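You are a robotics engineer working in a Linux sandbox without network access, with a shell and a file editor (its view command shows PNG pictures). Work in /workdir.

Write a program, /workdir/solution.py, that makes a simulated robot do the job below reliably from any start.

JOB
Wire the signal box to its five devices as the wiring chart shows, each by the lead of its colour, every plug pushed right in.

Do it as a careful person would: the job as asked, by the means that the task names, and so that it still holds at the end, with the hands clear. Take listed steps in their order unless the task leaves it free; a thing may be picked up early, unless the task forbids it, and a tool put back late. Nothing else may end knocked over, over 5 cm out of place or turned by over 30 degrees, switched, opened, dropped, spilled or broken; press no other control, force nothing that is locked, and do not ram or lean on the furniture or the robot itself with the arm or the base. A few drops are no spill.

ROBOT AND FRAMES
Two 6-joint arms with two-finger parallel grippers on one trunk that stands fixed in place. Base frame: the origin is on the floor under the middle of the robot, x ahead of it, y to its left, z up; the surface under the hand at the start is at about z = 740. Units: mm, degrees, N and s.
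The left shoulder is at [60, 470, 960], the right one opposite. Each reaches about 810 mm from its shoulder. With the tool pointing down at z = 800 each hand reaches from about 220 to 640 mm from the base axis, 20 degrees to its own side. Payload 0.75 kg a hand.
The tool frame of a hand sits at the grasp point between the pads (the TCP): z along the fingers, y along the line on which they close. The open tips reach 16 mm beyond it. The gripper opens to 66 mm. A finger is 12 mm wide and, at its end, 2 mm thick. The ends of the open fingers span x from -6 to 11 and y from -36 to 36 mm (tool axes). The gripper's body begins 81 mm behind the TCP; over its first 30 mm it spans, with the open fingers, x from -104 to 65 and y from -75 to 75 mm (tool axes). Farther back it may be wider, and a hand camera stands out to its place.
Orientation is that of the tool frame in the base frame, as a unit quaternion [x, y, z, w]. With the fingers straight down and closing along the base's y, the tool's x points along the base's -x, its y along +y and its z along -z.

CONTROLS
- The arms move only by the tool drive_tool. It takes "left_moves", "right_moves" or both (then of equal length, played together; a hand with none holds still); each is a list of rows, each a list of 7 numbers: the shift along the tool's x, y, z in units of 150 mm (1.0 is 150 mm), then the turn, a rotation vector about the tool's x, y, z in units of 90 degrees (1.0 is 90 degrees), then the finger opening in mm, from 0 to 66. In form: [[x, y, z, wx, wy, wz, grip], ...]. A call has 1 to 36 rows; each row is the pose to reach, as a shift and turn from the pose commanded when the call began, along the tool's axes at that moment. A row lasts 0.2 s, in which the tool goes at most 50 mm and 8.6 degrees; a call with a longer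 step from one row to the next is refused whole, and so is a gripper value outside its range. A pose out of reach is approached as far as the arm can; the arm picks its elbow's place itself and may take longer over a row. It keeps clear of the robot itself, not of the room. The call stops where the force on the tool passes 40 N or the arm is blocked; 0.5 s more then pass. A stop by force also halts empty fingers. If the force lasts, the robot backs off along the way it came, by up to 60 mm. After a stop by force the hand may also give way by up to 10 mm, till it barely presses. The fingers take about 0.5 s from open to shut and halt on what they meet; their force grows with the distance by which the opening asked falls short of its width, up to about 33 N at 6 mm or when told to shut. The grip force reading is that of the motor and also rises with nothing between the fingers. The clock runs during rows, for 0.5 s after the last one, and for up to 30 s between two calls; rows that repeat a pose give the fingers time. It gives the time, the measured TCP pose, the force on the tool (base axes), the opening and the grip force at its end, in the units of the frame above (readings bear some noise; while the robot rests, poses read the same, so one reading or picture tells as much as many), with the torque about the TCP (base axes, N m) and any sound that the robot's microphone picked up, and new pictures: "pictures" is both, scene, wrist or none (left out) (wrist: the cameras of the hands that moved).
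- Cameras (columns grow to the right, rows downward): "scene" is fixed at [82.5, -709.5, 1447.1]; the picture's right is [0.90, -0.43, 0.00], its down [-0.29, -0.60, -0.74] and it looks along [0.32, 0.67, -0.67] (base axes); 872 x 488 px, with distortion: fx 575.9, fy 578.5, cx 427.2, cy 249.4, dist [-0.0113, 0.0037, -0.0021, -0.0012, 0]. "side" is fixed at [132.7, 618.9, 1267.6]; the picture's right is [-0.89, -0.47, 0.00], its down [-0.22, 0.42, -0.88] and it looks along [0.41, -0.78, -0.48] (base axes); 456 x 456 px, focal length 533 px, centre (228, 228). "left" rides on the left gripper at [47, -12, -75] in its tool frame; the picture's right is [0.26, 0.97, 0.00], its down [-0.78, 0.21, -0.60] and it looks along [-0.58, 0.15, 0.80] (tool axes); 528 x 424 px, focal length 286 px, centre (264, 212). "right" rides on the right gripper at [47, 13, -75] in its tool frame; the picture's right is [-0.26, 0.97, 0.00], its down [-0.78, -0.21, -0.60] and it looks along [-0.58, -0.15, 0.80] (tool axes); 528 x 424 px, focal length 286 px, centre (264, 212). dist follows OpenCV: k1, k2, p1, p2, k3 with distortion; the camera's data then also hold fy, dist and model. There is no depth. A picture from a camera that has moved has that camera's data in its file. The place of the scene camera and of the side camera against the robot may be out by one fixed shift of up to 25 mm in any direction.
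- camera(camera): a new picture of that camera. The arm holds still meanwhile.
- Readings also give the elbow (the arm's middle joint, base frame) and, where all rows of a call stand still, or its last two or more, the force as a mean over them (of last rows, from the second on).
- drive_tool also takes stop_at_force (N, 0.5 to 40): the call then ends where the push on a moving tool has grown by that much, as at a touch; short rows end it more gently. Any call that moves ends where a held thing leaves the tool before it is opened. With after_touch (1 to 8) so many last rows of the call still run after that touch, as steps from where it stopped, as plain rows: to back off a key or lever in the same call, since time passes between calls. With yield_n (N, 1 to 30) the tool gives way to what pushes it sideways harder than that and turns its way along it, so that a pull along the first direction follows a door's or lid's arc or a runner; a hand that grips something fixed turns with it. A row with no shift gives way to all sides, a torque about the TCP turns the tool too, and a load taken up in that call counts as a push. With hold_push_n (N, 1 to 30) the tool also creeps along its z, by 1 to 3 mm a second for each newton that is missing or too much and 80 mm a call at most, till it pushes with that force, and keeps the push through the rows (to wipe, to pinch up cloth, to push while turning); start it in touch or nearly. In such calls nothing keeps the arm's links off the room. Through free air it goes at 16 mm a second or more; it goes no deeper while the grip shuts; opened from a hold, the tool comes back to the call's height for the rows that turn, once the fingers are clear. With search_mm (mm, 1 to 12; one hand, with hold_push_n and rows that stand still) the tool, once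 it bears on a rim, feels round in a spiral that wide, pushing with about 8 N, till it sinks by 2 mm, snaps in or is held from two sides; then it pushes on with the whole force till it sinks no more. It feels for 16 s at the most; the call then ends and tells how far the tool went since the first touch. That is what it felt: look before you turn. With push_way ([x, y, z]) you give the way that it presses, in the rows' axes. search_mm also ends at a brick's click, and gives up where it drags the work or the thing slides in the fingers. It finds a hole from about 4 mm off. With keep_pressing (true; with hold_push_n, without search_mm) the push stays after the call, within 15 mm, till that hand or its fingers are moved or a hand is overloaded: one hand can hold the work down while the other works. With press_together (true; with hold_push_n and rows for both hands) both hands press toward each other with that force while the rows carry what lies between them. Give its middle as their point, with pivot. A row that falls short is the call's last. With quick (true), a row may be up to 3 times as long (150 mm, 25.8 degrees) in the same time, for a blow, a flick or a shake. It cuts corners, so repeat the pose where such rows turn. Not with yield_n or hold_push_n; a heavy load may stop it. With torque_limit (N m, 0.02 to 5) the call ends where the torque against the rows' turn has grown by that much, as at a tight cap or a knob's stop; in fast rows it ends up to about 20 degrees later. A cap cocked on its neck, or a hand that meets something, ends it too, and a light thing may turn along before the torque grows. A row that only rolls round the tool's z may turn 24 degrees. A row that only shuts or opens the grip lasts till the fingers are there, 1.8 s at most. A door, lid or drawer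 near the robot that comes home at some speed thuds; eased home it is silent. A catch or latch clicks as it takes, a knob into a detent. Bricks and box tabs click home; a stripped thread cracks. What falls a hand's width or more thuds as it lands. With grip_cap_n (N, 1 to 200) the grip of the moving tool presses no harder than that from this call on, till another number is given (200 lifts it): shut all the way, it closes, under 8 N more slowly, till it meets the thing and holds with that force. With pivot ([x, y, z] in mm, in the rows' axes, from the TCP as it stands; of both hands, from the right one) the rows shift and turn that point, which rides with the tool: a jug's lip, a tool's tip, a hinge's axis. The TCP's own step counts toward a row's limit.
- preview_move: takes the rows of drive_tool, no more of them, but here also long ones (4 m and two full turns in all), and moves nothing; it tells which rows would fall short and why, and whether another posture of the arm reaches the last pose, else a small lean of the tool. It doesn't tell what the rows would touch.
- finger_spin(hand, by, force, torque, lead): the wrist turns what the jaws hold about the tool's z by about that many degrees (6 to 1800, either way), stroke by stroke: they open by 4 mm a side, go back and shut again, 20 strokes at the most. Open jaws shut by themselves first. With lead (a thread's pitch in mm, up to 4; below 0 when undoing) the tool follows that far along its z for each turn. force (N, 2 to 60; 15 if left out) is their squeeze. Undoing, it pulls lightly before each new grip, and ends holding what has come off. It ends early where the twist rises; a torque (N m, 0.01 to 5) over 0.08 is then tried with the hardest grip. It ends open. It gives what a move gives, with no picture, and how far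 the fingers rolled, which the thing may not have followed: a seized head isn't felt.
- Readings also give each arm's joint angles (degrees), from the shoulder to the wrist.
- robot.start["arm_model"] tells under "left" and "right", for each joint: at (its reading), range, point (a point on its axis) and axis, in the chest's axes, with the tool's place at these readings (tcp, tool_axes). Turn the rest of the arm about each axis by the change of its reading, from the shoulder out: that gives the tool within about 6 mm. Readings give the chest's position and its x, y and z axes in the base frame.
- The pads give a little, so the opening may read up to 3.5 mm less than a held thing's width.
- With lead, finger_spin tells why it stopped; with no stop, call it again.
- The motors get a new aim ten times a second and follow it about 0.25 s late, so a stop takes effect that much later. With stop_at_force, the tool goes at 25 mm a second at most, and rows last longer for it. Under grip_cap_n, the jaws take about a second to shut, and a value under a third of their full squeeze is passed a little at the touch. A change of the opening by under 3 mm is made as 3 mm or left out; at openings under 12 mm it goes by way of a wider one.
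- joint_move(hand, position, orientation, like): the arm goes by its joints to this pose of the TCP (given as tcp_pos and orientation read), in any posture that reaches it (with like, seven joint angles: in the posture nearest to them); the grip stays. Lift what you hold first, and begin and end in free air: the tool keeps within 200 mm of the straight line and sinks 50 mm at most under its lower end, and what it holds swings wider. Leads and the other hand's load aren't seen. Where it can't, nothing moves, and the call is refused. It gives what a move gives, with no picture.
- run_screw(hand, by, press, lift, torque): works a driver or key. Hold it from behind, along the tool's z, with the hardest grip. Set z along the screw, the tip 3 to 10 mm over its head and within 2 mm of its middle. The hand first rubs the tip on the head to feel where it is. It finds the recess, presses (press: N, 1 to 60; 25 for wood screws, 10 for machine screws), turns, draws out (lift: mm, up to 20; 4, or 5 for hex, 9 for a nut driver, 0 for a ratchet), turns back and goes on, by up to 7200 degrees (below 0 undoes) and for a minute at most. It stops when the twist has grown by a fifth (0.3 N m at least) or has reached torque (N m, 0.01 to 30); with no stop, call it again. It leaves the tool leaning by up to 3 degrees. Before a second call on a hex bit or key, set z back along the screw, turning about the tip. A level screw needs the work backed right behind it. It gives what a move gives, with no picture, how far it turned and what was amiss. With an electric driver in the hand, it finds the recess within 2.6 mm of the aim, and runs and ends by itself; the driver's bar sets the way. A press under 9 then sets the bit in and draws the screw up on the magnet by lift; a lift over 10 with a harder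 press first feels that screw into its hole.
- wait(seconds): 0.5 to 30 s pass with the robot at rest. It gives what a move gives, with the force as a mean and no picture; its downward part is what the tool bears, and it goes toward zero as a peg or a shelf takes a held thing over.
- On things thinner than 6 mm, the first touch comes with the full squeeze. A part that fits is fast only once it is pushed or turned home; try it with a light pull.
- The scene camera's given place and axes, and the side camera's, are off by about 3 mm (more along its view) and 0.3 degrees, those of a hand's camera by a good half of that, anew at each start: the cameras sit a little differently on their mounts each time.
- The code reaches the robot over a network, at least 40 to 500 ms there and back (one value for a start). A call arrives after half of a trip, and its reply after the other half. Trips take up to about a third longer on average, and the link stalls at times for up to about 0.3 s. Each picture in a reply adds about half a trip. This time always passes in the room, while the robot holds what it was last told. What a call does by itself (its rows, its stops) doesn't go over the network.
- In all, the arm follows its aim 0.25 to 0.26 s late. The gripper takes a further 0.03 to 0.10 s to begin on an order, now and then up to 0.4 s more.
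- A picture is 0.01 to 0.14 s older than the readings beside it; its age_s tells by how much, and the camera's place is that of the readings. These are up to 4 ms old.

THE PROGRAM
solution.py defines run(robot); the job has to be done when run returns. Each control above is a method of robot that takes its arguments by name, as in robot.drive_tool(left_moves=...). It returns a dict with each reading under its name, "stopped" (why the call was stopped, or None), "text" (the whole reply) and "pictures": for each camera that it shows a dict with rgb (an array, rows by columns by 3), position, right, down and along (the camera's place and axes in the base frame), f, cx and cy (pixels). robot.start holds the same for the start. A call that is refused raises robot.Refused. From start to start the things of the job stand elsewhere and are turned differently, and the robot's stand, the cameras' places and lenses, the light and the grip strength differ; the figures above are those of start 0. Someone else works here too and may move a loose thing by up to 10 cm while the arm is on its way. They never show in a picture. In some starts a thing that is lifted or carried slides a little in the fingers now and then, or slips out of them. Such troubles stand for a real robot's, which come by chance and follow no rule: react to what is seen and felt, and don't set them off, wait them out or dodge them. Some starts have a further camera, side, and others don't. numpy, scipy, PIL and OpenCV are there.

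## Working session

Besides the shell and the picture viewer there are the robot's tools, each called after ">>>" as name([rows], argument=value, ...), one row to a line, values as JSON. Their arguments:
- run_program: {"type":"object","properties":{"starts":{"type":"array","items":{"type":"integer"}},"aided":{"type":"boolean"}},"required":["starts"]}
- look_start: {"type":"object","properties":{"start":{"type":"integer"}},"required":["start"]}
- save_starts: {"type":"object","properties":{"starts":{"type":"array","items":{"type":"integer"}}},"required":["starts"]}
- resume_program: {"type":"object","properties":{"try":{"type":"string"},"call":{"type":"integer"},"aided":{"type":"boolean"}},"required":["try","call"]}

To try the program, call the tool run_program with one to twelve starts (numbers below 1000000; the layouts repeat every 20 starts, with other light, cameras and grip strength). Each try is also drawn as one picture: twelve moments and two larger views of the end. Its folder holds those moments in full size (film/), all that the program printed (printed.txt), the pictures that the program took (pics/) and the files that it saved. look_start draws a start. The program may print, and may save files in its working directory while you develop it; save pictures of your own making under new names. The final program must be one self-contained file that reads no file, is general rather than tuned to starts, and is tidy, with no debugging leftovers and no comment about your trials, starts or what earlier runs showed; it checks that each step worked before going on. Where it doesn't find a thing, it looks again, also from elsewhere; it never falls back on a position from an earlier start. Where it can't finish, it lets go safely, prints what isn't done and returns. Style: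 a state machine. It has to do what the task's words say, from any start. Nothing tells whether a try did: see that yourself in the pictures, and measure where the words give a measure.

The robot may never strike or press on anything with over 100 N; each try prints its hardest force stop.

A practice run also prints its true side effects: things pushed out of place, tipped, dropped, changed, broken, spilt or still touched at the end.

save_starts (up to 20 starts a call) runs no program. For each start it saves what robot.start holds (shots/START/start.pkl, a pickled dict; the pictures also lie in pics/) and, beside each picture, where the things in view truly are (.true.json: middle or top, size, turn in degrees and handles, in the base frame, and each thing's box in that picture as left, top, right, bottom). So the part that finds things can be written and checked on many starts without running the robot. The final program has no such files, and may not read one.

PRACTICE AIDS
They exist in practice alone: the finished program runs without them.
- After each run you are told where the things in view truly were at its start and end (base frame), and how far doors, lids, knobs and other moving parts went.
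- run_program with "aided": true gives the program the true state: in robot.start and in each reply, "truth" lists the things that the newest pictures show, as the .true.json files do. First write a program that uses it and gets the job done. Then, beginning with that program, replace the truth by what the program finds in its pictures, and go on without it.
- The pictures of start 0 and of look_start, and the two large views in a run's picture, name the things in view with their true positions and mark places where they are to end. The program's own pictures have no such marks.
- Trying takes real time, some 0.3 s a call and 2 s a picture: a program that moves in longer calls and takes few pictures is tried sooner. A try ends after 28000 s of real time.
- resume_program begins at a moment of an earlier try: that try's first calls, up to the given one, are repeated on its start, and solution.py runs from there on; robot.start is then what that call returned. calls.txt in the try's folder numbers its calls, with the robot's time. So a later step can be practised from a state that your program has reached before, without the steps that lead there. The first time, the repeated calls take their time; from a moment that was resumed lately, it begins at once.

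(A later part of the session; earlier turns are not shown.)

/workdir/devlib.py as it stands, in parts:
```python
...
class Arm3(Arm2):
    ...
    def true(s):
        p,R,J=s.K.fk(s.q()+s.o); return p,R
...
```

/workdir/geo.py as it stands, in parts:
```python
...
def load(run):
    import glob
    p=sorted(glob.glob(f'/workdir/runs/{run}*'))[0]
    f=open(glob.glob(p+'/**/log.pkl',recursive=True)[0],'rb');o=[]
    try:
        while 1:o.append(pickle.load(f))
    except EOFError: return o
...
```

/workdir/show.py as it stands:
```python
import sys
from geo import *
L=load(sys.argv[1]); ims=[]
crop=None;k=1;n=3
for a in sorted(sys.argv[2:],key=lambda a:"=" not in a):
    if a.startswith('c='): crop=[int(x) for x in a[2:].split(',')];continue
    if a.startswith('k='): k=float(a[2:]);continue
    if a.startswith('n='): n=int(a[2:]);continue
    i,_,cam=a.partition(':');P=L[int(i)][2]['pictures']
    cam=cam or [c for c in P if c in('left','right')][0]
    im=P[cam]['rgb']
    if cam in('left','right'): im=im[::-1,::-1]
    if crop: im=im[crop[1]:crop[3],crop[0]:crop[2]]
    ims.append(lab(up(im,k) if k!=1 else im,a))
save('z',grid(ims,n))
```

```bash
cd /workdir && python - <<'E'
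from geo import *
L=load('012_start1')
print(L[183][2]['truth'][:3])
for i,(n,kw,r) in enumerate(L):
    h=[l for l in r.get('text','').split('\n') if l.startswith('heard')]
    if h: print(i,h)
    t=[x for x in r.get('truth',[]) if 'blue' in x['name']]
    if t and i>170: print(i,[(x['name'],[x[k] for k in x if k in('middle','top','centre')]) for x in t])
print([i for i,(n,kw,r) in enumerate(L) if r.get('pictures')])
E
```

```text
[{'name': 'green lead', 'centre': [290.0, 161.0, 743.0], 'corners': [[210.0, 155.0, 742.0], [384.0, 110.0, 748.0], [397.0, 174.0, 748.0], [215.0, 198.0, 742.0]], 'top_z': 748.0}, {'name': 'green plug', 'centre': [425.0, 168.0, 748.0], 'size': [16.0, 16.0, 45.0], 'yaw': -101.0, 'tilt': 90, 'foot_top_z': [740.0, 756.0]}, {'name': 'green plug', 'centre': [412.0, 106.0, 748.0], 'size': [16.0, 16.0, 45.0], 'yaw': -99.0, 'tilt': 90, 'foot_top_z': [740.0, 756.0]}]
56 ['heard: snap']
95 ['heard: snap']
118 ['heard: snap']
149 ['heard: snap']
171 [('blue lead', [[430.0, -189.0, 765.0]]), ('blue plug', [[533.0, -290.0, 781.0]]), ('blue plug', [[526.0, -80.0, 782.0]])]
172 [('blue lead', [[424.0, -193.0, 763.0]]), ('blue plug', [[533.0, -290.0, 781.0]]), ('blue plug', [[507.0, -83.0, 777.0]])]
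173 [('blue lead', [[426.0, -191.0, 764.0]]), ('blue plug', [[533.0, -290.0, 781.0]]), ('blue plug', [[516.0, -80.0, 783.0]])]
174 [('blue lead', [[427.0, -190.0, 764.0]]), ('blue plug', [[533.0, -290.0, 781.0]]), ('blue plug', [[519.0, -80.0, 782.0]])]
175 [('blue lead', [[429.0, -189.0, 764.0]]), ('blue plug', [[533.0, -290.0, 781.0]]), ('blue plug', [[524.0, -80.0, 782.0]])]
176 [('blue lead', [[430.0, -189.0, 764.0]]), ('blue plug', [[533.0, -290.0, 781.0]]), ('blue plug', [[526.0, -80.0, 782.0]])]
177 [('blue lead', [[430.0, -189.0, 764.0]]), ('blue plug', [[533.0, -290.0, 781.0]]), ('blue plug', [[527.0, -80.0, 782.0]])]
178 [('blue lead', [[431.0, -188.0, 764.0]]), ('blue plug', [[533.0, -290.0, 781.0]]), ('blue plug', [[529.0, -80.0, 782.0]])]
179 ['heard: snap']
179 [('blue lead', [[434.0, -187.0, 764.0]]), ('blue plug', [[533.0, -290.0, 781.0]]), ('blue plug', [[533.0, -80.0, 782.0]])]
180 [('blue lead', [[434.0, -187.0, 764.0]]), ('blue plug', [[533.0, -290.0, 781.0]]), ('blue plug', [[533.0, -80.0, 782.0]])]
181 [('blue lead', [[434.0, -187.0, 764.0]]), ('blue plug', [[533.0, -290.0, 781.0]]), ('blue plug', [[533.0, -80.0, 782.0]])]
182 [('blue lead', [[434.0, -187.0, 764.0]]), ('blue plug', [[533.0, -290.0, 781.0]]), ('blue plug', [[533.0, -80.0, 782.0]])]
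183 [('blue lead', [[434.0, -187.0, 764.0]]), ('blue plug', [[533.0, -290.0, 781.0]]), ('blue plug', [[533.0, -80.0, 782.0]])]
184 [('blue lead', [[434.0, -187.0, 764.0]]), ('blue plug', [[533.0, -290.0, 781.0]]), ('blue plug', [[533.0, -80.0, 782.0]])]
185 [('blue lead', [[434.0, -187.0, 764.0]]), ('blue plug', [[533.0, -290.0, 781.0]]), ('blue plug', [[533.0, -80.0, 782.0]])]
186 [('blue lead', [[434.0, -187.0, 764.0]]), ('blue plug', [[533.0, -290.0, 781.0]]), ('blue plug', [[533.0, -80.0, 782.0]])]
187 [('blue lead', [[434.0, -187.0, 764.0]]), ('blue plug', [[533.0, -290.0, 781.0]]), ('blue plug', [[533.0, -80.0, 782.0]])]
188 [('blue lead', [[434.0, -187.0, 764.0]]), ('blue plug', [[533.0, -290.0, 781.0]]), ('blue plug', [[533.0, -80.0, 782.0]])]
189 [('blue lead', [[434.0, -187.0, 764.0]]), ('blue plug', [[533.0, -290.0, 781.0]]), ('blue plug', [[533.0, -80.0, 782.0]])]
190 [('blue lead', [[434.0, -187.0, 764.0]]), ('blue plug', [[533.0, -290.0, 781.0]]), ('blue plug', [[533.0, -80.0, 782.0]])]
191 [('blue lead', [[434.0, -187.0, 764.0]]), ('blue plug', [[533.0, -290.0, 781.0]]), ('blue plug', [[533.0, -80.0, 782.0]])]
192 [('blue lead', [[434.0, -187.0, 764.0]]), ('blue plug', [[533.0, -290.0, 781.0]]), ('blue plug', [[533.0, -80.0, 782.0]])]
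193 [('blue lead', [[434.0, -187.0, 764.0]]), ('blue plug', [[533.0, -290.0, 781.0]]), ('blue plug', [[533.0, -80.0, 782.0]])]
194 [('blue lead', [[434.0, -187.0, 764.0]]), ('blue plug', [[533.0, -290.0, 781.0]]), ('blue plug', [[533.0, -80.0, 782.0]])]
195 [('blue lead', [[434.0, -187.0, 764.0]]), ('blue plug', [[533.0, -290.0, 781.0]]), ('blue plug', [[533.0, -80.0, 782.0]])]
196 [('blue lead', [[434.0, -187.0, 764.0]]), ('blue plug', [[533.0, -290.0, 781.0]]), ('blue plug', [[533.0, -80.0, 782.0]])]
197 [('blue lead', [[434.0, -187.0, 764.0]]), ('blue plug', [[533.0, -290.0, 781.0]]), ('blue plug', [[533.0, -80.0, 782.0]])]
198 [('blue lead', [[434.0, -187.0, 764.0]]), ('blue plug', [[533.0, -290.0, 781.0]]), ('blue plug', [[533.0, -80.0, 782.0]])]
199 [('blue lead', [[434.0, -187.0, 764.0]]), ('blue plug', [[533.0, -290.0, 781.0]]), ('blue plug', [[533.0, -80.0, 782.0]])]
200 [('blue lead', [[434.0, -187.0, 764.0]]), ('blue plug', [[533.0, -290.0, 781.0]]), ('blue plug', [[533.0, -80.0, 782.0]])]
201 [('blue lead', [[434.0, -187.0, 764.0]]), ('blue plug', [[533.0, -290.0, 781.0]]), ('blue plug', [[533.0, -80.0, 782.0]])]
202 [('blue lead', [[434.0, -187.0, 764.0]]), ('blue plug', [[533.0, -290.0, 781.0]]), ('blue plug', [[533.0, -80.0, 782.0]])]
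203 [('blue lead', [[434.0, -187.0, 764.0]]), ('blue plug', [[533.0, -290.0, 781.0]]), ('blue plug', [[533.0, -80.0, 782.0]])]
204 [('blue lead', [[434.0, -187.0, 764.0]]), ('blue plug', [[533.0, -290.0, 781.0]]), ('blue plug', [[533.0, -80.0, 782.0]])]
205 [('blue lead', [[434.0, -187.0, 764.0]]), ('blue plug', [[533.0, -290.0, 781.0]]), ('blue plug', [[533.0, -80.0, 782.0]])]
206 [('blue lead', [[434.0, -187.0, 764.0]]), ('blue plug', [[533.0, -290.0, 781.0]]), ('blue plug', [[533.0, -80.0, 782.0]])]
207 [('blue lead', [[434.0, -187.0, 764.0]]), ('blue plug', [[533.0, -290.0, 781.0]]), ('blue plug', [[533.0, -80.0, 782.0]])]
208 [('blue lead', [[434.0, -187.0, 764.0]]), ('blue plug', [[533.0, -290.0, 781.0]]), ('blue plug', [[533.0, -80.0, 782.0]])]
209 [('blue lead', [[434.0, -187.0, 764.0]]), ('blue plug', [[533.0, -290.0, 781.0]]), ('blue plug', [[533.0, -80.0, 782.0]])]
210 [('blue lead', [[434.0, -187.0, 764.0]]), ('blue plug', [[533.0, -290.0, 781.0]]), ('blue plug', [[533.0, -80.0, 782.0]])]
211 [('blue lead', [[434.0, -187.0, 764.0]]), ('blue plug', [[533.0, -290.0, 781.0]]), ('blue plug', [[533.0, -80.0, 782.0]])]
212 [('blue lead', [[434.0, -187.0, 764.0]]), ('blue plug', [[533.0, -290.0, 781.0]]), ('blue plug', [[533.0, -80.0, 782.0]])]
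213 [('blue lead', [[434.0, -187.0, 764.0]]), ('blue plug', [[533.0, -290.0, 781.0]]), ('blue plug', [[533.0, -80.0, 782.0]])]
214 [('blue lead', [[434.0, -187.0, 764.0]]), ('blue plug', [[533.0, -290.0, 781.0]]), ('blue plug', [[533.0, -80.0, 782.0]])]
215 [('blue lead', [[434.0, -187.0, 764.0]]), ('blue plug', [[533.0, -290.0, 781.0]]), ('blue plug', [[533.0, -80.0, 782.0]])]
216 [('blue lead', [[434.0, -187.0, 764.0]]), ('blue plug', [[533.0, -290.0, 781.0]]), ('blue plug', [[533.0, -80.0, 782.0]])]
217 [('blue lead', [[434.0, -187.0, 764.0]]), ('blue plug', [[533.0, -290.0, 781.0]]), ('blue plug', [[533.0, -80.0, 782.0]])]
218 [('blue lead', [[434.0, -187.0, 764.0]]), ('blue plug', [[533.0, -290.0, 781.0]]), ('blue plug', [[533.0, -80.0, 782.0]])]
219 [('blue lead', [[434.0, -187.0, 764.0]]), ('blue plug', [[533.0, -290.0, 781.0]]), ('blue plug', [[533.0, -80.0, 782.0]])]
220 [('blue lead', [[434.0, -187.0, 764.0]]), ('blue plug', [[533.0, -290.0, 781.0]]), ('blue plug', [[533.0, -80.0, 782.0]])]
221 ['heard: snap']
221 [('blue lead', [[434.0, -187.0, 764.0]]), ('blue plug', [[533.0, -290.0, 781.0]]), ('blue plug', [[533.0, -80.0, 782.0]])]
222 [('blue lead', [[434.0, -187.0, 764.0]]), ('blue plug', [[533.0, -290.0, 781.0]]), ('blue plug', [[533.0, -80.0, 782.0]])]
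223 [('blue lead', [[434.0, -187.0, 764.0]]), ('blue plug', [[533.0, -290.0, 781.0]]), ('blue plug', [[533.0, -80.0, 782.0]])]
224 [('blue lead', [[434.0, -187.0, 764.0]]), ('blue plug', [[533.0, -290.0, 781.0]]), ('blue plug', [[533.0, -80.0, 782.0]])]
225 [('blue lead', [[434.0, -187.0, 764.0]]), ('blue plug', [[533.0, -290.0, 781.0]]), ('blue plug', [[533.0, -80.0, 782.0]])]
226 [('blue lead', [[434.0, -187.0, 764.0]]), ('blue plug', [[533.0, -290.0, 781.0]]), ('blue plug', [[533.0, -80.0, 782.0]])]
227 [('blue lead', [[434.0, -187.0, 764.0]]), ('blue plug', [[533.0, -290.0, 781.0]]), ('blue plug', [[533.0, -80.0, 782.0]])]
228 [('blue lead', [[434.0, -187.0, 764.0]]), ('blue plug', [[533.0, -290.0, 781.0]]), ('blue plug', [[533.0, -80.0, 782.0]])]
229 [('blue lead', [[434.0, -187.0, 764.0]]), ('blue plug', [[533.0, -290.0, 781.0]]), ('blue plug', [[533.0, -80.0, 782.0]])]
230 [('blue lead', [[434.0, -187.0, 764.0]]), ('blue plug', [[533.0, -290.0, 781.0]]), ('blue plug', [[533.0, -80.0, 782.0]])]
231 [('blue lead', [[434.0, -187.0, 764.0]]), ('blue plug', [[533.0, -290.0, 781.0]]), ('blue plug', [[533.0, -80.0, 782.0]])]
232 [('blue lead', [[434.0, -187.0, 764.0]]), ('blue plug', [[533.0, -290.0, 781.0]]), ('blue plug', [[533.0, -80.0, 782.0]])]
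233 [('blue lead', [[434.0, -187.0, 764.0]]), ('blue plug', [[533.0, -290.0, 781.0]]), ('blue plug', [[533.0, -80.0, 782.0]])]
234 [('blue lead', [[434.0, -187.0, 764.0]]), ('blue plug', [[533.0, -290.0, 781.0]]), ('blue plug', [[533.0, -80.0, 782.0]])]
235 [('blue lead', [[434.0, -187.0, 764.0]]), ('blue plug', [[533.0, -290.0, 781.0]]), ('blue plug', [[533.0, -80.0, 782.0]])]
236 [('blue lead', [[434.0, -187.0, 764.0]]), ('blue plug', [[533.0, -290.0, 781.0]]), ('blue plug', [[533.0, -80.0, 782.0]])]
237 [('blue lead', [[434.0, -187.0, 764.0]]), ('blue plug', [[533.0, -290.0, 781.0]]), ('blue plug', [[533.0, -80.0, 782.0]])]
238 [('blue lead', [[434.0, -187.0, 764.0]]), ('blue plug', [[533.0, -290.0, 781.0]]), ('blue plug', [[533.0, -80.0, 782.0]])]
239 [('blue lead', [[434.0, -187.0, 764.0]]), ('blue plug', [[533.0, -290.0, 781.0]]), ('blue plug', [[533.0, -80.0, 782.0]])]
240 [('blue lead', [[434.0, -187.0, 764.0]]), ('blue plug', [[533.0, -290.0, 781.0]]), ('blue plug', [[533.0, -80.0, 782.0]])]
241 [('blue lead', [[434.0, -187.0, 764.0]]), ('blue plug', [[533.0, -290.0, 781.0]]), ('blue plug', [[533.0, -80.0, 782.0]])]
242 [('blue lead', [[434.0, -187.0, 764.0]]), ('blue plug', [[533.0, -290.0, 781.0]]), ('blue plug', [[533.0, -80.0, 782.0]])]
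243 [('blue lead', [[434.0, -187.0, 764.0]]), ('blue plug', [[533.0, -290.0, 781.0]]), ('blue plug', [[533.0, -80.0, 782.0]])]
244 [('blue lead', [[434.0, -187.0, 764.0]]), ('blue plug', [[533.0, -290.0, 781.0]]), ('blue plug', [[533.0, -80.0, 782.0]])]
245 ['heard: snap']
245 [('blue lead', [[434.0, -187.0, 764.0]]), ('blue plug', [[533.0, -290.0, 781.0]]), ('blue plug', [[533.0, -80.0, 782.0]])]
246 [('blue lead', [[434.0, -187.0, 764.0]]), ('blue plug', [[533.0, -290.0, 781.0]]), ('blue plug', [[533.0, -80.0, 782.0]])]
247 [('blue lead', [[434.0, -187.0, 764.0]]), ('blue plug', [[533.0, -290.0, 781.0]]), ('blue plug', [[533.0, -80.0, 782.0]])]
248 [('blue lead', [[434.0, -187.0, 764.0]]), ('blue plug', [[533.0, -290.0, 781.0]]), ('blue plug', [[533.0, -80.0, 782.0]])]
249 [('blue lead', [[434.0, -187.0, 764.0]]), ('blue plug', [[533.0, -290.0, 781.0]]), ('blue plug', [[533.0, -80.0, 782.0]])]
250 [('blue lead', [[434.0, -187.0, 764.0]]), ('blue plug', [[533.0, -290.0, 781.0]]), ('blue plug', [[533.0, -80.0, 782.0]])]
251 [('blue lead', [[434.0, -187.0, 764.0]]), ('blue plug', [[533.0, -290.0, 781.0]]), ('blue plug', [[533.0, -80.0, 782.0]])]
252 [('blue lead', [[434.0, -187.0, 764.0]]), ('blue plug', [[533.0, -290.0, 781.0]]), ('blue plug', [[533.0, -80.0, 782.0]])]
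253 [('blue lead', [[434.0, -187.0, 764.0]]), ('blue plug', [[533.0, -290.0, 781.0]]), ('blue plug', [[533.0, -80.0, 782.0]])]
254 [('blue lead', [[434.0, -187.0, 764.0]]), ('blue plug', [[533.0, -290.0, 781.0]]), ('blue plug', [[533.0, -80.0, 782.0]])]
255 [('blue lead', [[434.0, -187.0, 764.0]]), ('blue plug', [[533.0, -290.0, 781.0]]), ('blue plug', [[533.0, -80.0, 782.0]])]
256 [('blue lead', [[434.0, -187.0, 764.0]]), ('blue plug', [[533.0, -290.0, 781.0]]), ('blue plug', [[533.0, -80.0, 782.0]])]
257 [('blue lead', [[434.0, -187.0, 764.0]]), ('blue plug', [[533.0, -290.0, 781.0]]), ('blue plug', [[533.0, -80.0, 782.0]])]
258 [('blue lead', [[434.0, -187.0, 764.0]]), ('blue plug', [[533.0, -290.0, 781.0]]), ('blue plug', [[533.0, -80.0, 782.0]])]
259 [('blue lead', [[434.0, -187.0, 764.0]]), ('blue plug', [[533.0, -290.0, 781.0]]), ('blue plug', [[533.0, -80.0, 782.0]])]
260 [('blue lead', [[434.0, -187.0, 764.0]]), ('blue plug', [[533.0, -290.0, 781.0]]), ('blue plug', [[533.0, -80.0, 782.0]])]
261 [('blue lead', [[434.0, -187.0, 764.0]]), ('blue plug', [[533.0, -290.0, 781.0]]), ('blue plug', [[533.0, -80.0, 782.0]])]
262 [('blue lead', [[434.0, -185.0, 764.0]]), ('blue plug', [[533.0, -290.0, 781.0]]), ('blue plug', [[533.0, -80.0, 782.0]])]
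263 [('blue lead', [[434.0, -185.0, 764.0]]), ('blue plug', [[533.0, -290.0, 781.0]]), ('blue plug', [[533.0, -80.0, 782.0]])]
264 [('blue lead', [[434.0, -185.0, 764.0]]), ('blue plug', [[533.0, -290.0, 781.0]]), ('blue plug', [[533.0, -80.0, 782.0]])]
265 [('blue lead', [[434.0, -185.0, 764.0]]), ('blue plug', [[533.0, -290.0, 781.0]]), ('blue plug', [[533.0, -80.0, 782.0]])]
266 [('blue lead', [[434.0, -186.0, 764.0]]), ('blue plug', [[533.0, -290.0, 781.0]]), ('blue plug', [[533.0, -80.0, 782.0]])]
267 [('blue lead', [[434.0, -186.0, 764.0]]), ('blue plug', [[533.0, -290.0, 781.0]]), ('blue plug', [[533.0, -80.0, 782.0]])]
268 [('blue lead', [[434.0, -186.0, 764.0]]), ('blue plug', [[533.0, -290.0, 781.0]]), ('blue plug', [[533.0, -80.0, 782.0]])]
269 [('blue lead', [[434.0, -186.0, 764.0]]), ('blue plug', [[533.0, -290.0, 781.0]]), ('blue plug', [[533.0, -80.0, 782.0]])]
270 [('blue lead', [[434.0, -186.0, 764.0]]), ('blue plug', [[533.0, -290.0, 781.0]]), ('blue plug', [[533.0, -80.0, 782.0]])]
271 [('blue lead', [[434.0, -186.0, 764.0]]), ('blue plug', [[533.0, -290.0, 781.0]]), ('blue plug', [[533.0, -80.0, 782.0]])]
272 [('blue lead', [[434.0, -186.0, 764.0]]), ('blue plug', [[533.0, -290.0, 781.0]]), ('blue plug', [[533.0, -80.0, 782.0]])]
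273 [('blue lead', [[434.0, -186.0, 764.0]]), ('blue plug', [[533.0, -290.0, 781.0]]), ('blue plug', [[533.0, -80.0, 782.0]])]
274 [('blue lead', [[434.0, -186.0, 764.0]]), ('blue plug', [[533.0, -290.0, 781.0]]), ('blue plug', [[533.0, -80.0, 782.0]])]
275 [('blue lead', [[434.0, -186.0, 764.0]]), ('blue plug', [[533.0, -290.0, 781.0]]), ('blue plug', [[533.0, -80.0, 782.0]])]
276 [('blue lead', [[434.0, -186.0, 764.0]]), ('blue plug', [[533.0, -290.0, 781.0]]), ('blue plug', [[533.0, -80.0, 782.0]])]
277 [('blue lead', [[434.0, -186.0, 764.0]]), ('blue plug', [[533.0, -290.0, 781.0]]), ('blue plug', [[533.0, -80.0, 782.0]])]
278 [('blue lead', [[434.0, -186.0, 764.0]]), ('blue plug', [[533.0, -290.0, 781.0]]), ('blue plug', [[533.0, -80.0, 782.0]])]
279 [('blue lead', [[434.0, -186.0, 764.0]]), ('blue plug', [[533.0, -290.0, 781.0]]), ('blue plug', [[533.0, -80.0, 782.0]])]
280 [('blue lead', [[435.0, -188.0, 763.0]]), ('blue plug', [[533.0, -290.0, 781.0]]), ('blue plug', [[533.0, -80.0, 782.0]])]
281 [('blue lead', [[435.0, -188.0, 763.0]]), ('blue plug', [[533.0, -290.0, 781.0]]), ('blue plug', [[533.0, -80.0, 782.0]])]
282 [('blue lead', [[435.0, -188.0, 763.0]]), ('blue plug', [[533.0, -290.0, 781.0]]), ('blue plug', [[533.0, -80.0, 782.0]])]
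283 [('blue lead', [[435.0, -188.0, 763.0]]), ('blue plug', [[533.0, -290.0, 781.0]]), ('blue plug', [[533.0, -80.0, 782.0]])]
284 [('blue lead', [[435.0, -188.0, 763.0]]), ('blue plug', [[533.0, -290.0, 781.0]]), ('blue plug', [[533.0, -80.0, 782.0]])]
< truncated lines 123-202 >
...83.0]]), ('blue plug', [[396.0, -87.0, 748.0]])]
362 [('blue lead', [[373.0, -232.0, 766.0]]), ('blue plug', [[532.0, -289.0, 783.0]]), ('blue plug', [[396.0, -87.0, 748.0]])]
363 [('blue lead', [[373.0, -232.0, 766.0]]), ('blue plug', [[532.0, -289.0, 783.0]]), ('blue plug', [[396.0, -87.0, 748.0]])]
364 [('blue lead', [[373.0, -232.0, 766.0]]), ('blue plug', [[532.0, -289.0, 783.0]]), ('blue plug', [[396.0, -87.0, 748.0]])]
365 [('blue lead', [[373.0, -232.0, 766.0]]), ('blue plug', [[532.0, -289.0, 783.0]]), ('blue plug', [[396.0, -87.0, 748.0]])]
366 [('blue lead', [[373.0, -232.0, 766.0]]), ('blue plug', [[532.0, -289.0, 783.0]]), ('blue plug', [[396.0, -87.0, 748.0]])]
367 [('blue lead', [[373.0, -232.0, 766.0]]), ('blue plug', [[532.0, -289.0, 783.0]]), ('blue plug', [[396.0, -87.0, 748.0]])]
368 [('blue lead', [[373.0, -232.0, 766.0]]), ('blue plug', [[532.0, -289.0, 783.0]]), ('blue plug', [[396.0, -87.0, 748.0]])]
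369 [('blue lead', [[373.0, -232.0, 766.0]]), ('blue plug', [[532.0, -289.0, 783.0]]), ('blue plug', [[396.0, -87.0, 748.0]])]
370 [('blue lead', [[373.0, -232.0, 766.0]]), ('blue plug', [[532.0, -289.0, 783.0]]), ('blue plug', [[396.0, -87.0, 748.0]])]
371 [('blue lead', [[373.0, -232.0, 766.0]]), ('blue plug', [[532.0, -289.0, 783.0]]), ('blue plug', [[396.0, -87.0, 748.0]])]
372 [('blue lead', [[373.0, -232.0, 766.0]]), ('blue plug', [[532.0, -289.0, 783.0]]), ('blue plug', [[396.0, -87.0, 748.0]])]
373 [('blue lead', [[373.0, -232.0, 766.0]]), ('blue plug', [[532.0, -289.0, 783.0]]), ('blue plug', [[396.0, -87.0, 748.0]])]
374 [('blue lead', [[373.0, -232.0, 766.0]]), ('blue plug', [[532.0, -289.0, 783.0]]), ('blue plug', [[396.0, -87.0, 748.0]])]
375 [('blue lead', [[373.0, -232.0, 766.0]]), ('blue plug', [[532.0, -289.0, 783.0]]), ('blue plug', [[396.0, -87.0, 748.0]])]
376 [('blue lead', [[373.0, -232.0, 766.0]]), ('blue plug', [[532.0, -289.0, 783.0]]), ('blue plug', [[396.0, -87.0, 748.0]])]
377 [('blue lead', [[373.0, -232.0, 766.0]]), ('blue plug', [[532.0, -289.0, 783.0]]), ('blue plug', [[396.0, -87.0, 748.0]])]
378 [('blue lead', [[373.0, -232.0, 766.0]]), ('blue plug', [[532.0, -289.0, 783.0]]), ('blue plug', [[396.0, -87.0, 748.0]])]
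379 [('blue lead', [[373.0, -232.0, 766.0]]), ('blue plug', [[532.0, -289.0, 783.0]]), ('blue plug', [[396.0, -87.0, 748.0]])]
380 [('blue lead', [[373.0, -232.0, 766.0]]), ('blue plug', [[532.0, -289.0, 783.0]]), ('blue plug', [[396.0, -87.0, 748.0]])]
381 [('blue lead', [[373.0, -232.0, 766.0]]), ('blue plug', [[532.0, -289.0, 783.0]]), ('blue plug', [[396.0, -87.0, 748.0]])]
382 [('blue lead', [[373.0, -232.0, 766.0]]), ('blue plug', [[532.0, -289.0, 783.0]]), ('blue plug', [[396.0, -87.0, 748.0]])]
383 [('blue lead', [[373.0, -232.0, 766.0]]), ('blue plug', [[532.0, -289.0, 783.0]]), ('blue plug', [[396.0, -87.0, 748.0]])]
384 [('blue lead', [[373.0, -232.0, 766.0]]), ('blue plug', [[532.0, -289.0, 783.0]]), ('blue plug', [[396.0, -87.0, 748.0]])]
385 [('blue lead', [[373.0, -232.0, 766.0]]), ('blue plug', [[532.0, -289.0, 783.0]]), ('blue plug', [[396.0, -87.0, 748.0]])]
386 [('blue lead', [[373.0, -232.0, 766.0]]), ('blue plug', [[532.0, -289.0, 783.0]]), ('blue plug', [[396.0, -87.0, 748.0]])]
387 [('blue lead', [[373.0, -232.0, 766.0]]), ('blue plug', [[532.0, -289.0, 783.0]]), ('blue plug', [[396.0, -87.0, 748.0]])]
388 [('blue lead', [[373.0, -232.0, 766.0]]), ('blue plug', [[532.0, -289.0, 783.0]]), ('blue plug', [[396.0, -87.0, 748.0]])]
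389 [('blue lead', [[373.0, -232.0, 766.0]]), ('blue plug', [[532.0, -289.0, 783.0]]), ('blue plug', [[396.0, -87.0, 748.0]])]
390 [('blue lead', [[373.0, -232.0, 766.0]]), ('blue plug', [[532.0, -289.0, 783.0]]), ('blue plug', [[396.0, -87.0, 748.0]])]
391 [('blue lead', [[373.0, -232.0, 766.0]]), ('blue plug', [[532.0, -289.0, 783.0]]), ('blue plug', [[396.0, -87.0, 748.0]])]
392 [('blue lead', [[373.0, -232.0, 766.0]]), ('blue plug', [[532.0, -289.0, 783.0]]), ('blue plug', [[396.0, -87.0, 748.0]])]
393 [('blue lead', [[373.0, -232.0, 766.0]]), ('blue plug', [[532.0, -289.0, 783.0]]), ('blue plug', [[396.0, -87.0, 748.0]])]
394 [('blue lead', [[373.0, -232.0, 766.0]]), ('blue plug', [[532.0, -289.0, 783.0]]), ('blue plug', [[396.0, -87.0, 748.0]])]
395 [('blue lead', [[373.0, -232.0, 766.0]]), ('blue plug', [[532.0, -289.0, 783.0]]), ('blue plug', [[396.0, -87.0, 748.0]])]
396 [('blue lead', [[373.0, -232.0, 766.0]]), ('blue plug', [[532.0, -289.0, 783.0]]), ('blue plug', [[396.0, -87.0, 748.0]])]
397 [('blue lead', [[373.0, -232.0, 766.0]]), ('blue plug', [[532.0, -289.0, 783.0]]), ('blue plug', [[396.0, -87.0, 748.0]])]
398 [('blue lead', [[373.0, -232.0, 766.0]]), ('blue plug', [[532.0, -289.0, 783.0]]), ('blue plug', [[396.0, -87.0, 748.0]])]
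399 [('blue lead', [[373.0, -232.0, 766.0]]), ('blue plug', [[532.0, -289.0, 783.0]]), ('blue plug', [[396.0, -87.0, 748.0]])]
400 [('blue lead', [[373.0, -232.0, 766.0]]), ('blue plug', [[532.0, -289.0, 783.0]]), ('blue plug', [[396.0, -87.0, 748.0]])]
401 [('blue lead', [[373.0, -232.0, 766.0]]), ('blue plug', [[532.0, -289.0, 783.0]]), ('blue plug', [[396.0, -87.0, 748.0]])]
402 [('blue lead', [[373.0, -232.0, 766.0]]), ('blue plug', [[532.0, -289.0, 783.0]]), ('blue plug', [[396.0, -87.0, 748.0]])]
403 [('blue lead', [[373.0, -232.0, 766.0]]), ('blue plug', [[532.0, -289.0, 783.0]]), ('blue plug', [[396.0, -87.0, 748.0]])]
404 [('blue lead', [[373.0, -232.0, 766.0]]), ('blue plug', [[532.0, -289.0, 783.0]]), ('blue plug', [[396.0, -87.0, 748.0]])]
405 [('blue lead', [[373.0, -232.0, 766.0]]), ('blue plug', [[532.0, -289.0, 783.0]]), ('blue plug', [[396.0, -87.0, 748.0]])]
406 [('blue lead', [[373.0, -232.0, 766.0]]), ('blue plug', [[532.0, -289.0, 783.0]]), ('blue plug', [[396.0, -87.0, 748.0]])]
407 [('blue lead', [[373.0, -232.0, 766.0]]), ('blue plug', [[532.0, -289.0, 783.0]]), ('blue plug', [[396.0, -87.0, 748.0]])]
408 [('blue lead', [[373.0, -232.0, 766.0]]), ('blue plug', [[532.0, -289.0, 783.0]]), ('blue plug', [[396.0, -87.0, 748.0]])]
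409 [('blue lead', [[373.0, -232.0, 766.0]]), ('blue plug', [[532.0, -289.0, 783.0]]), ('blue plug', [[396.0, -87.0, 748.0]])]
410 [('blue lead', [[373.0, -232.0, 766.0]]), ('blue plug', [[532.0, -289.0, 783.0]]), ('blue plug', [[396.0, -87.0, 748.0]])]
411 [('blue lead', [[373.0, -232.0, 766.0]]), ('blue plug', [[532.0, -289.0, 783.0]]), ('blue plug', [[396.0, -87.0, 748.0]])]
412 [('blue lead', [[373.0, -232.0, 766.0]]), ('blue plug', [[532.0, -289.0, 783.0]]), ('blue plug', [[396.0, -87.0, 748.0]])]
413 [('blue lead', [[373.0, -232.0, 766.0]]), ('blue plug', [[532.0, -289.0, 783.0]]), ('blue plug', [[396.0, -87.0, 748.0]])]
414 [('blue lead', [[373.0, -232.0, 766.0]]), ('blue plug', [[532.0, -289.0, 783.0]]), ('blue plug', [[396.0, -87.0, 748.0]])]
415 [('blue lead', [[373.0, -232.0, 766.0]]), ('blue plug', [[532.0, -289.0, 783.0]]), ('blue plug', [[396.0, -87.0, 748.0]])]
416 [('blue lead', [[373.0, -232.0, 766.0]]), ('blue plug', [[532.0, -289.0, 783.0]]), ('blue plug', [[396.0, -87.0, 748.0]])]
417 [('blue lead', [[373.0, -232.0, 766.0]]), ('blue plug', [[532.0, -289.0, 783.0]]), ('blue plug', [[396.0, -87.0, 748.0]])]
418 [('blue lead', [[373.0, -232.0, 766.0]]), ('blue plug', [[532.0, -289.0, 783.0]]), ('blue plug', [[396.0, -87.0, 748.0]])]
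419 [('blue lead', [[373.0, -232.0, 766.0]]), ('blue plug', [[532.0, -289.0, 783.0]]), ('blue plug', [[396.0, -87.0, 748.0]])]
420 [('blue lead', [[373.0, -232.0, 766.0]]), ('blue plug', [[532.0, -289.0, 783.0]]), ('blue plug', [[396.0, -87.0, 748.0]])]
421 [('blue lead', [[373.0, -232.0, 766.0]]), ('blue plug', [[532.0, -289.0, 783.0]]), ('blue plug', [[396.0, -87.0, 748.0]])]
422 [('blue lead', [[373.0, -232.0, 766.0]]), ('blue plug', [[532.0, -289.0, 783.0]]), ('blue plug', [[396.0, -87.0, 748.0]])]
423 [('blue lead', [[373.0, -232.0, 766.0]]), ('blue plug', [[532.0, -289.0, 783.0]]), ('blue plug', [[396.0, -87.0, 748.0]])]
424 [('blue lead', [[373.0, -232.0, 766.0]]), ('blue plug', [[532.0, -289.0, 783.0]]), ('blue plug', [[396.0, -87.0, 748.0]])]
425 ['heard: snap']
425 [('blue lead', [[373.0, -232.0, 766.0]]), ('blue plug', [[532.0, -289.0, 783.0]]), ('blue plug', [[396.0, -87.0, 748.0]])]
426 [('blue lead', [[373.0, -232.0, 766.0]]), ('blue plug', [[532.0, -289.0, 783.0]]), ('blue plug', [[396.0, -87.0, 748.0]])]
427 [('blue lead', [[373.0, -232.0, 766.0]]), ('blue plug', [[532.0, -289.0, 783.0]]), ('blue plug', [[396.0, -87.0, 748.0]])]
428 [('blue lead', [[373.0, -232.0, 766.0]]), ('blue plug', [[532.0, -289.0, 783.0]]), ('blue plug', [[396.0, -87.0, 748.0]])]
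429 [('blue lead', [[373.0, -232.0, 766.0]]), ('blue plug', [[532.0, -289.0, 783.0]]), ('blue plug', [[396.0, -87.0, 748.0]])]
430 [('blue lead', [[373.0, -232.0, 766.0]]), ('blue plug', [[532.0, -289.0, 783.0]]), ('blue plug', [[396.0, -87.0, 748.0]])]
431 [('blue lead', [[373.0, -232.0, 766.0]]), ('blue plug', [[532.0, -289.0, 783.0]]), ('blue plug', [[396.0, -87.0, 748.0]])]
432 [('blue lead', [[373.0, -232.0, 766.0]]), ('blue plug', [[532.0, -289.0, 783.0]]), ('blue plug', [[396.0, -87.0, 748.0]])]
433 [('blue lead', [[373.0, -232.0, 766.0]]), ('blue plug', [[532.0, -289.0, 783.0]]), ('blue plug', [[396.0, -87.0, 748.0]])]
434 [('blue lead', [[373.0, -232.0, 766.0]]), ('blue plug', [[532.0, -289.0, 783.0]]), ('blue plug', [[396.0, -87.0, 748.0]])]
435 [('blue lead', [[373.0, -232.0, 766.0]]), ('blue plug', [[532.0, -289.0, 783.0]]), ('blue plug', [[396.0, -87.0, 748.0]])]
436 [('blue lead', [[373.0, -232.0, 766.0]]), ('blue plug', [[532.0, -289.0, 783.0]]), ('blue plug', [[396.0, -87.0, 748.0]])]
437 [('blue lead', [[373.0, -232.0, 766.0]]), ('blue plug', [[532.0, -289.0, 783.0]]), ('blue plug', [[396.0, -87.0, 748.0]])]
438 [('blue lead', [[373.0, -232.0, 766.0]]), ('blue plug', [[532.0, -289.0, 783.0]]), ('blue plug', [[396.0, -87.0, 748.0]])]
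439 [('blue lead', [[373.0, -232.0, 766.0]]), ('blue plug', [[532.0, -289.0, 783.0]]), ('blue plug', [[396.0, -87.0, 748.0]])]
440 [('blue lead', [[373.0, -232.0, 766.0]]), ('blue plug', [[532.0, -289.0, 783.0]]), ('blue plug', [[396.0, -87.0, 748.0]])]
441 [('blue lead', [[373.0, -232.0, 766.0]]), ('blue plug', [[532.0, -289.0, 783.0]]), ('blue plug', [[396.0, -87.0, 748.0]])]
442 [('blue lead', [[373.0, -232.0, 766.0]]), ('blue plug', [[532.0, -289.0, 783.0]]), ('blue plug', [[396.0, -87.0, 748.0]])]
443 [('blue lead', [[373.0, -232.0, 766.0]]), ('blue plug', [[532.0, -289.0, 783.0]]), ('blue plug', [[396.0, -87.0, 748.0]])]
444 [('blue lead', [[373.0, -232.0, 766.0]]), ('blue plug', [[532.0, -289.0, 783.0]]), ('blue plug', [[396.0, -87.0, 748.0]])]
445 [('blue lead', [[373.0, -232.0, 766.0]]), ('blue plug', [[532.0, -289.0, 783.0]]), ('blue plug', [[396.0, -87.0, 748.0]])]
446 [('blue lead', [[373.0, -231.0, 767.0]]), ('blue plug', [[532.0, -289.0, 783.0]]), ('blue plug', [[394.0, -84.0, 749.0]])]
447 [('blue lead', [[373.0, -231.0, 767.0]]), ('blue plug', [[532.0, -289.0, 783.0]]), ('blue plug', [[394.0, -84.0, 749.0]])]
448 [('blue lead', [[369.0, -241.0, 781.0]]), ('blue plug', [[532.0, -289.0, 783.0]]), ('blue plug', [[383.0, -104.0, 816.0]])]
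449 [('blue lead', [[398.0, -183.0, 781.0]]), ('blue plug', [[532.0, -289.0, 783.0]]), ('blue plug', [[482.0, -80.0, 816.0]])]
450 [('blue lead', [[403.0, -183.0, 774.0]]), ('blue plug', [[532.0, -289.0, 783.0]]), ('blue plug', [[497.0, -79.0, 782.0]])]
451 [('blue lead', [[408.0, -179.0, 774.0]]), ('blue plug', [[532.0, -289.0, 783.0]]), ('blue plug', [[508.0, -79.0, 781.0]])]
452 [('blue lead', [[411.0, -178.0, 774.0]]), ('blue plug', [[532.0, -289.0, 783.0]]), ('blue plug', [[514.0, -80.0, 782.0]])]
453 [('blue lead', [[413.0, -177.0, 774.0]]), ('blue plug', [[532.0, -289.0, 783.0]]), ('blue plug', [[518.0, -80.0, 782.0]])]
454 [('blue lead', [[416.0, -175.0, 774.0]]), ('blue plug', [[532.0, -289.0, 783.0]]), ('blue plug', [[524.0, -79.0, 783.0]])]
455 [('blue lead', [[417.0, -175.0, 774.0]]), ('blue plug', [[532.0, -289.0, 783.0]]), ('blue plug', [[525.0, -79.0, 783.0]])]
456 [('blue lead', [[419.0, -174.0, 774.0]]), ('blue plug', [[532.0, -289.0, 782.0]]), ('blue plug', [[528.0, -79.0, 783.0]])]
457 [('blue lead', [[419.0, -173.0, 774.0]]), ('blue plug', [[532.0, -289.0, 782.0]]), ('blue plug', [[529.0, -79.0, 783.0]])]
458 [('blue lead', [[419.0, -173.0, 774.0]]), ('blue plug', [[532.0, -289.0, 782.0]]), ('blue plug', [[529.0, -79.0, 783.0]])]
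459 [('blue lead', [[420.0, -172.0, 774.0]]), ('blue plug', [[532.0, -289.0, 782.0]]), ('blue plug', [[529.0, -79.0, 783.0]])]
460 [('blue lead', [[420.0, -172.0, 774.0]]), ('blue plug', [[532.0, -289.0, 782.0]]), ('blue plug', [[531.0, -79.0, 783.0]])]
461 ['heard: snap']
461 [('blue lead', [[421.0, -172.0, 774.0]]), ('blue plug', [[532.0, -289.0, 782.0]]), ('blue plug', [[533.0, -79.0, 783.0]])]
462 [('blue lead', [[421.0, -172.0, 774.0]]), ('blue plug', [[532.0, -289.0, 782.0]]), ('blue plug', [[533.0, -79.0, 782.0]])]
463 [('blue lead', [[421.0, -172.0, 774.0]]), ('blue plug', [[532.0, -289.0, 782.0]]), ('blue plug', [[533.0, -79.0, 782.0]])]
464 [('blue lead', [[421.0, -172.0, 774.0]]), ('blue plug', [[532.0, -289.0, 782.0]]), ('blue plug', [[533.0, -79.0, 782.0]])]
465 [('blue lead', [[421.0, -172.0, 774.0]]), ('blue plug', [[532.0, -289.0, 782.0]]), ('blue plug', [[533.0, -79.0, 782.0]])]
466 [('blue lead', [[421.0, -172.0, 774.0]]), ('blue plug', [[532.0, -289.0, 782.0]]), ('blue plug', [[533.0, -79.0, 782.0]])]
467 [('blue lead', [[421.0, -172.0, 774.0]]), ('blue plug', [[532.0, -289.0, 782.0]]), ('blue plug', [[533.0, -79.0, 782.0]])]
468 [('blue lead', [[421.0, -172.0, 774.0]]), ('blue plug', [[532.0, -289.0, 782.0]]), ('blue plug', [[533.0, -79.0, 782.0]])]
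469 [('blue lead', [[421.0, -172.0, 774.0]]), ('blue plug', [[532.0, -289.0, 782.0]]), ('blue plug', [[533.0, -79.0, 782.0]])]
470 [('blue lead', [[421.0, -172.0, 774.0]]), ('blue plug', [[532.0, -289.0, 782.0]]), ('blue plug', [[533.0, -79.0, 782.0]])]
471 [('blue lead', [[421.0, -172.0, 774.0]]), ('blue plug', [[532.0, -289.0, 782.0]]), ('blue plug', [[533.0, -79.0, 782.0]])]
472 [('blue lead', [[421.0, -172.0, 774.0]]), ('blue plug', [[532.0, -289.0, 782.0]]), ('blue plug', [[533.0, -79.0, 782.0]])]
473 [('blue lead', [[421.0, -172.0, 774.0]]), ('blue plug', [[532.0, -289.0, 782.0]]), ('blue plug', [[533.0, -79.0, 782.0]])]
474 [('blue lead', [[421.0, -172.0, 774.0]]), ('blue plug', [[532.0, -289.0, 782.0]]), ('blue plug', [[533.0, -79.0, 782.0]])]
475 [('blue lead', [[421.0, -172.0, 774.0]]), ('blue plug', [[532.0, -289.0, 782.0]]), ('blue plug', [[533.0, -79.0, 782.0]])]
[0, 1, 2, 3, 5, 6, 7, 8, 9, 10, 20, 47, 60, 61, 77, 78, 88, 99, 100, 110, 122, 123, 125, 135, 153, 155, 165, 183, 185, 201, 203, 213, 225, 227, 237, 249, 251, 269, 270, 271, 281, 293, 294, 312, 313, 314, 324, 336, 338, 339, 355, 356, 372, 374, 390, 391, 401, 415, 429, 430, 431, 432, 433, 434, 436, 437, 439, 440, 450, 465, 466, 467, 468, 469, 471, 472]
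```

```bash
cd /workdir && cat > ev.py <<'E'
"""events from the truth of an aided run: seated plugs that leave their place"""
import sys
from geo import *
def plugs(r): 
    o={}
    for x in r.get('truth',[]):
        if x['name'].endswith('plug'): o.setdefault(x['name'][:-5],[]).append(x['centre'])
    return o
for run in sys.argv[1:]:
    L=load(run);seat={}
    for i,(n,kw,r) in enumerate(L):
        for c,P in plugs(r).items():
            now={int(round(p[1]/5)*5) for p in P if p[0]>=531.5 and 779<p[2]<786}
            if len(P)==2:
                for y in seat.get(c,set())-now: print(run,i,c,y,'LEFT',P)
                seat[c]=now
            else: seat[c]=seat.get(c,set())|now
E
python ev.py 012_start0 012_start1 012_start14 | head -20; python show.py 012_start1 293 294 312 313 314 324 n=3
```

```text
012_start1 303 blue -80 LEFT [[533.0, -290.0, 781.0], [532.0, -84.0, 782.0]]
012_start1 304 blue -85 LEFT [[533.0, -290.0, 781.0], [531.0, -85.0, 783.0]]
```

View /workdir/v/z.png

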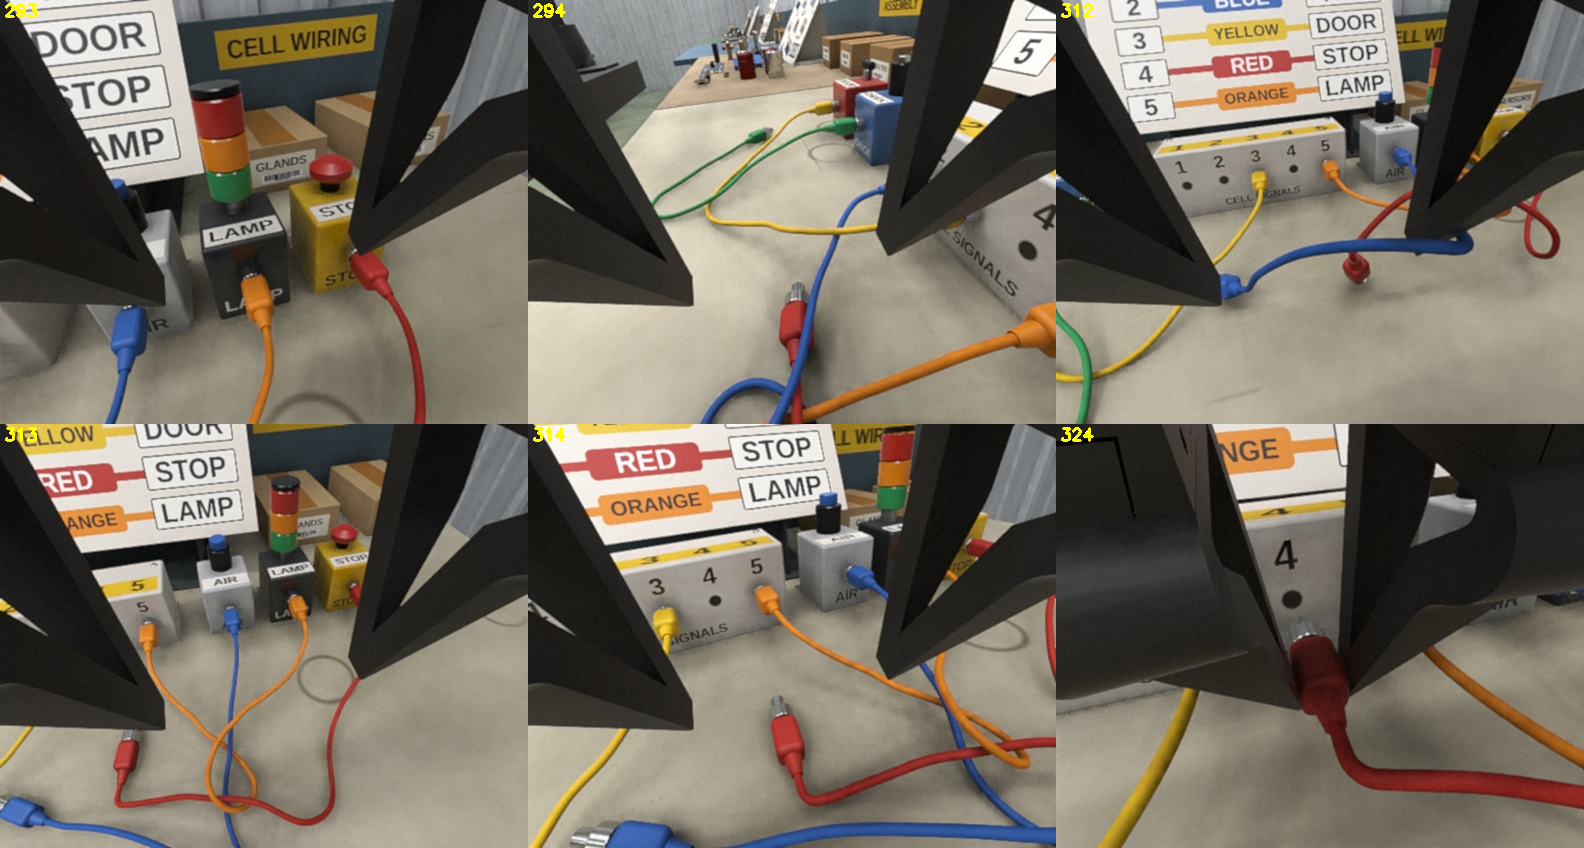

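```bash
cd /workdir && python show.py 012_start14 7 225 319 323 324 328 n=3; python - <<'E'
import json,glob
from geo import *
for s in range(20):
    P={}
    for f in glob.glob('shots/%d/**/*.true.json'%s,recursive=True):
        j=json.load(open(f))
        for x in (j if isinstance(j,list) else j.get('things',j.get('truth'))):
            if x['name'].endswith('plug'): P[tuple(x['centre'])]=(x['name'][0],int(x['centre'][0]),int(x['centre'][1]),int(x['yaw']+90+180)%360-180,int(x['centre'][2]-748))
    print(s,' '.join('%s%d,%d,%d%s'%(p[:4]+('^' if p[4]>1 else '',)) for p in sorted(P.values(),key=lambda p:-p[2])))
L=load('012_start0');print(L[747][2]['text'][:700])
E
```

```text
0 g511,234,-4 g506,168,-4 y479,43,-10 y468,-22,-10 o421,-122,25 o449,-186,26 b444,-255,-23 b417,-314,-23 r500,-392,-23 r475,-453,-23
1 g425,168,-11 g412,103,-11 y481,72,-25 y453,13,-25 o433,-63,29 o465,-121,29 b487,-263,-7 b479,-328,-7 r454,-371,-3 r451,-437,-3
2 g422,167,-24 g396,107,-24 y476,75,7 y484,9,7 o462,-132,22 o484,-192,21 b490,-245,-3 b491,-302,0 r498,-417,3 r502,-483,3
3 g488,236,8 g498,170,8 y456,79,-2 y454,13,-2 o433,-113,26 o456,-170,23 b498,-240,-11 b521,-303,-6 r481,-416,3 r485,-482,3
4 g430,192,32 g457,131,32 y421,18,7 y417,-24,8 o455,-113,7 o462,-178,6 b393,-186,22 b418,-247,22 r483,-349,8 r492,-414,8
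5 g410,143,-4 g404,77,-5 y490,45,-29 y459,-13,-29 o461,-143,35 b395,-180,5 o499,-197,34 b403,-245,7 r431,-320,17 r451,-383,17
6 g476,202,-27 g446,144,-27 y490,67,-19 y469,4,-19 o463,-47,-24 o436,-107,-24 b438,-221,-7 b430,-286,-7 r389,-331,18 r409,-393,18
7 g459,184,32 g491,126,33 y454,21,2 y452,-28,2 o448,-72,-7 o440,-138,-7 b469,-231,-8 b466,-297,-6 r438,-361,-12 r425,-426,-12
8 g393,76,12 y475,51,26 g407,12,12 y504,-9,26 o451,-70,29 o483,-127,29 b433,-245,35 b473,-297,38 r397,-326,15 r408,-388,12
9 g478,177,-12 g465,112,-12 y410,15,-22 o509,-6,-13 y385,-46,-22 o494,-70,-13 b408,-195,34 b445,-249,34 r473,-330,21 r497,-392,21
10 g460,226,23 g485,167,30 y468,96,-21 y431,32,-26 o505,-14,-15 o488,-77,-15 b391,-220,21 b421,-282,25 r405,-371,-38 r366,-424,-39
11 g420,189,-3 g417,123,-3 y489,42,4 y493,-24,4 o458,-93,-7 o450,-159,-7 b471,-265,-26 b441,-324,-26 r466,-365,-2 r464,-431,-2
12 g504,203,-31 g470,147,-31 y492,56,-4 y488,-9,-4 o456,-87,15 o473,-151,15 b400,-206,24 b426,-266,24 r430,-383,3 r434,-449,3
13 g444,180,14 g461,116,11 y413,12,-29 y380,-45,-31 o484,-85,-12 o470,-150,-12 b434,-220,1 b435,-286,1 r462,-373,30 r495,-431,30
14 g466,189,13 g481,124,13 y432,75,7 y440,9,7 o439,-91,5 o445,-157,5 b426,-232,-7 b418,-298,-7 r470,-350,-8 r461,-416,-8
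15 g495,201,-3 g492,135,-3 y411,43,-3 y413,-18,-3 o501,-18,-17 o447,-80,-16 b479,-220,-23 b453,-281,-23 r487,-372,10 r498,-437,10
16 y495,101,-21 g379,90,23 y471,39,-21 g405,30,25 o469,-156,29 b393,-184,15 o500,-215,28 b403,-243,8 r417,-322,-28 r384,-379,-25
17 g457,196,24 g496,167,32 y400,4,-40 o492,2,-34 y373,-57,-33 o458,-57,-27 b450,-209,-11 b437,-273,-11 r429,-377,-14 r413,-441,-14
18 g460,155,14 g493,94,20 y481,27,-21 y469,-23,-17 o466,-95,-7 o458,-161,-7 b482,-259,-15 b465,-323,-15 r397,-374,28 r428,-432,28
19 g368,86,30 y505,63,-36 g401,28,30 y467,9,-36 o430,-90,4 o434,-155,4 b429,-200,24 b456,-260,21 r414,-360,-30 r382,-417,-29
time: 1051.2
left_tcp_pos: [325.7, 335.5, 1005.4]
left_orientation: [0.044, 0.993, 0.014, 0.108]
left_ft_force: [0.7, 0.6, 0.0]
left_mean force: [0.27, -0.48, 0.43]
left_wrist_torque: [-0.05, 0.01, -0.03]
left_gripper_width: 65.9
left_gripper_force: 0.0
left_joint angles: [31.8, -17.1, 0.0, 119.4, -8.0, 67.9, 29.1]
left_elbow: [32.9, 486.1, 1264.2]
right_tcp_pos: [482.0, -507.6, 760.6]
right_orientation: [0.456, 0.871, -0.082, 0.163]
right_ft_force: [1.7, 0.7, -2.7]
right_mean force: [0.51, 2.22, 15.79]
right_wrist_torque: [0.06, -0.09, 0.04]
right_gripper_width: 19.8
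right_gripper_force: 4.4
right_joint angles: [3.1, 30.4, 0.0, 113.2, -37.2, 30.0, 89.8]
right_elbow: [263.0, -459.1, 1189.0]
```

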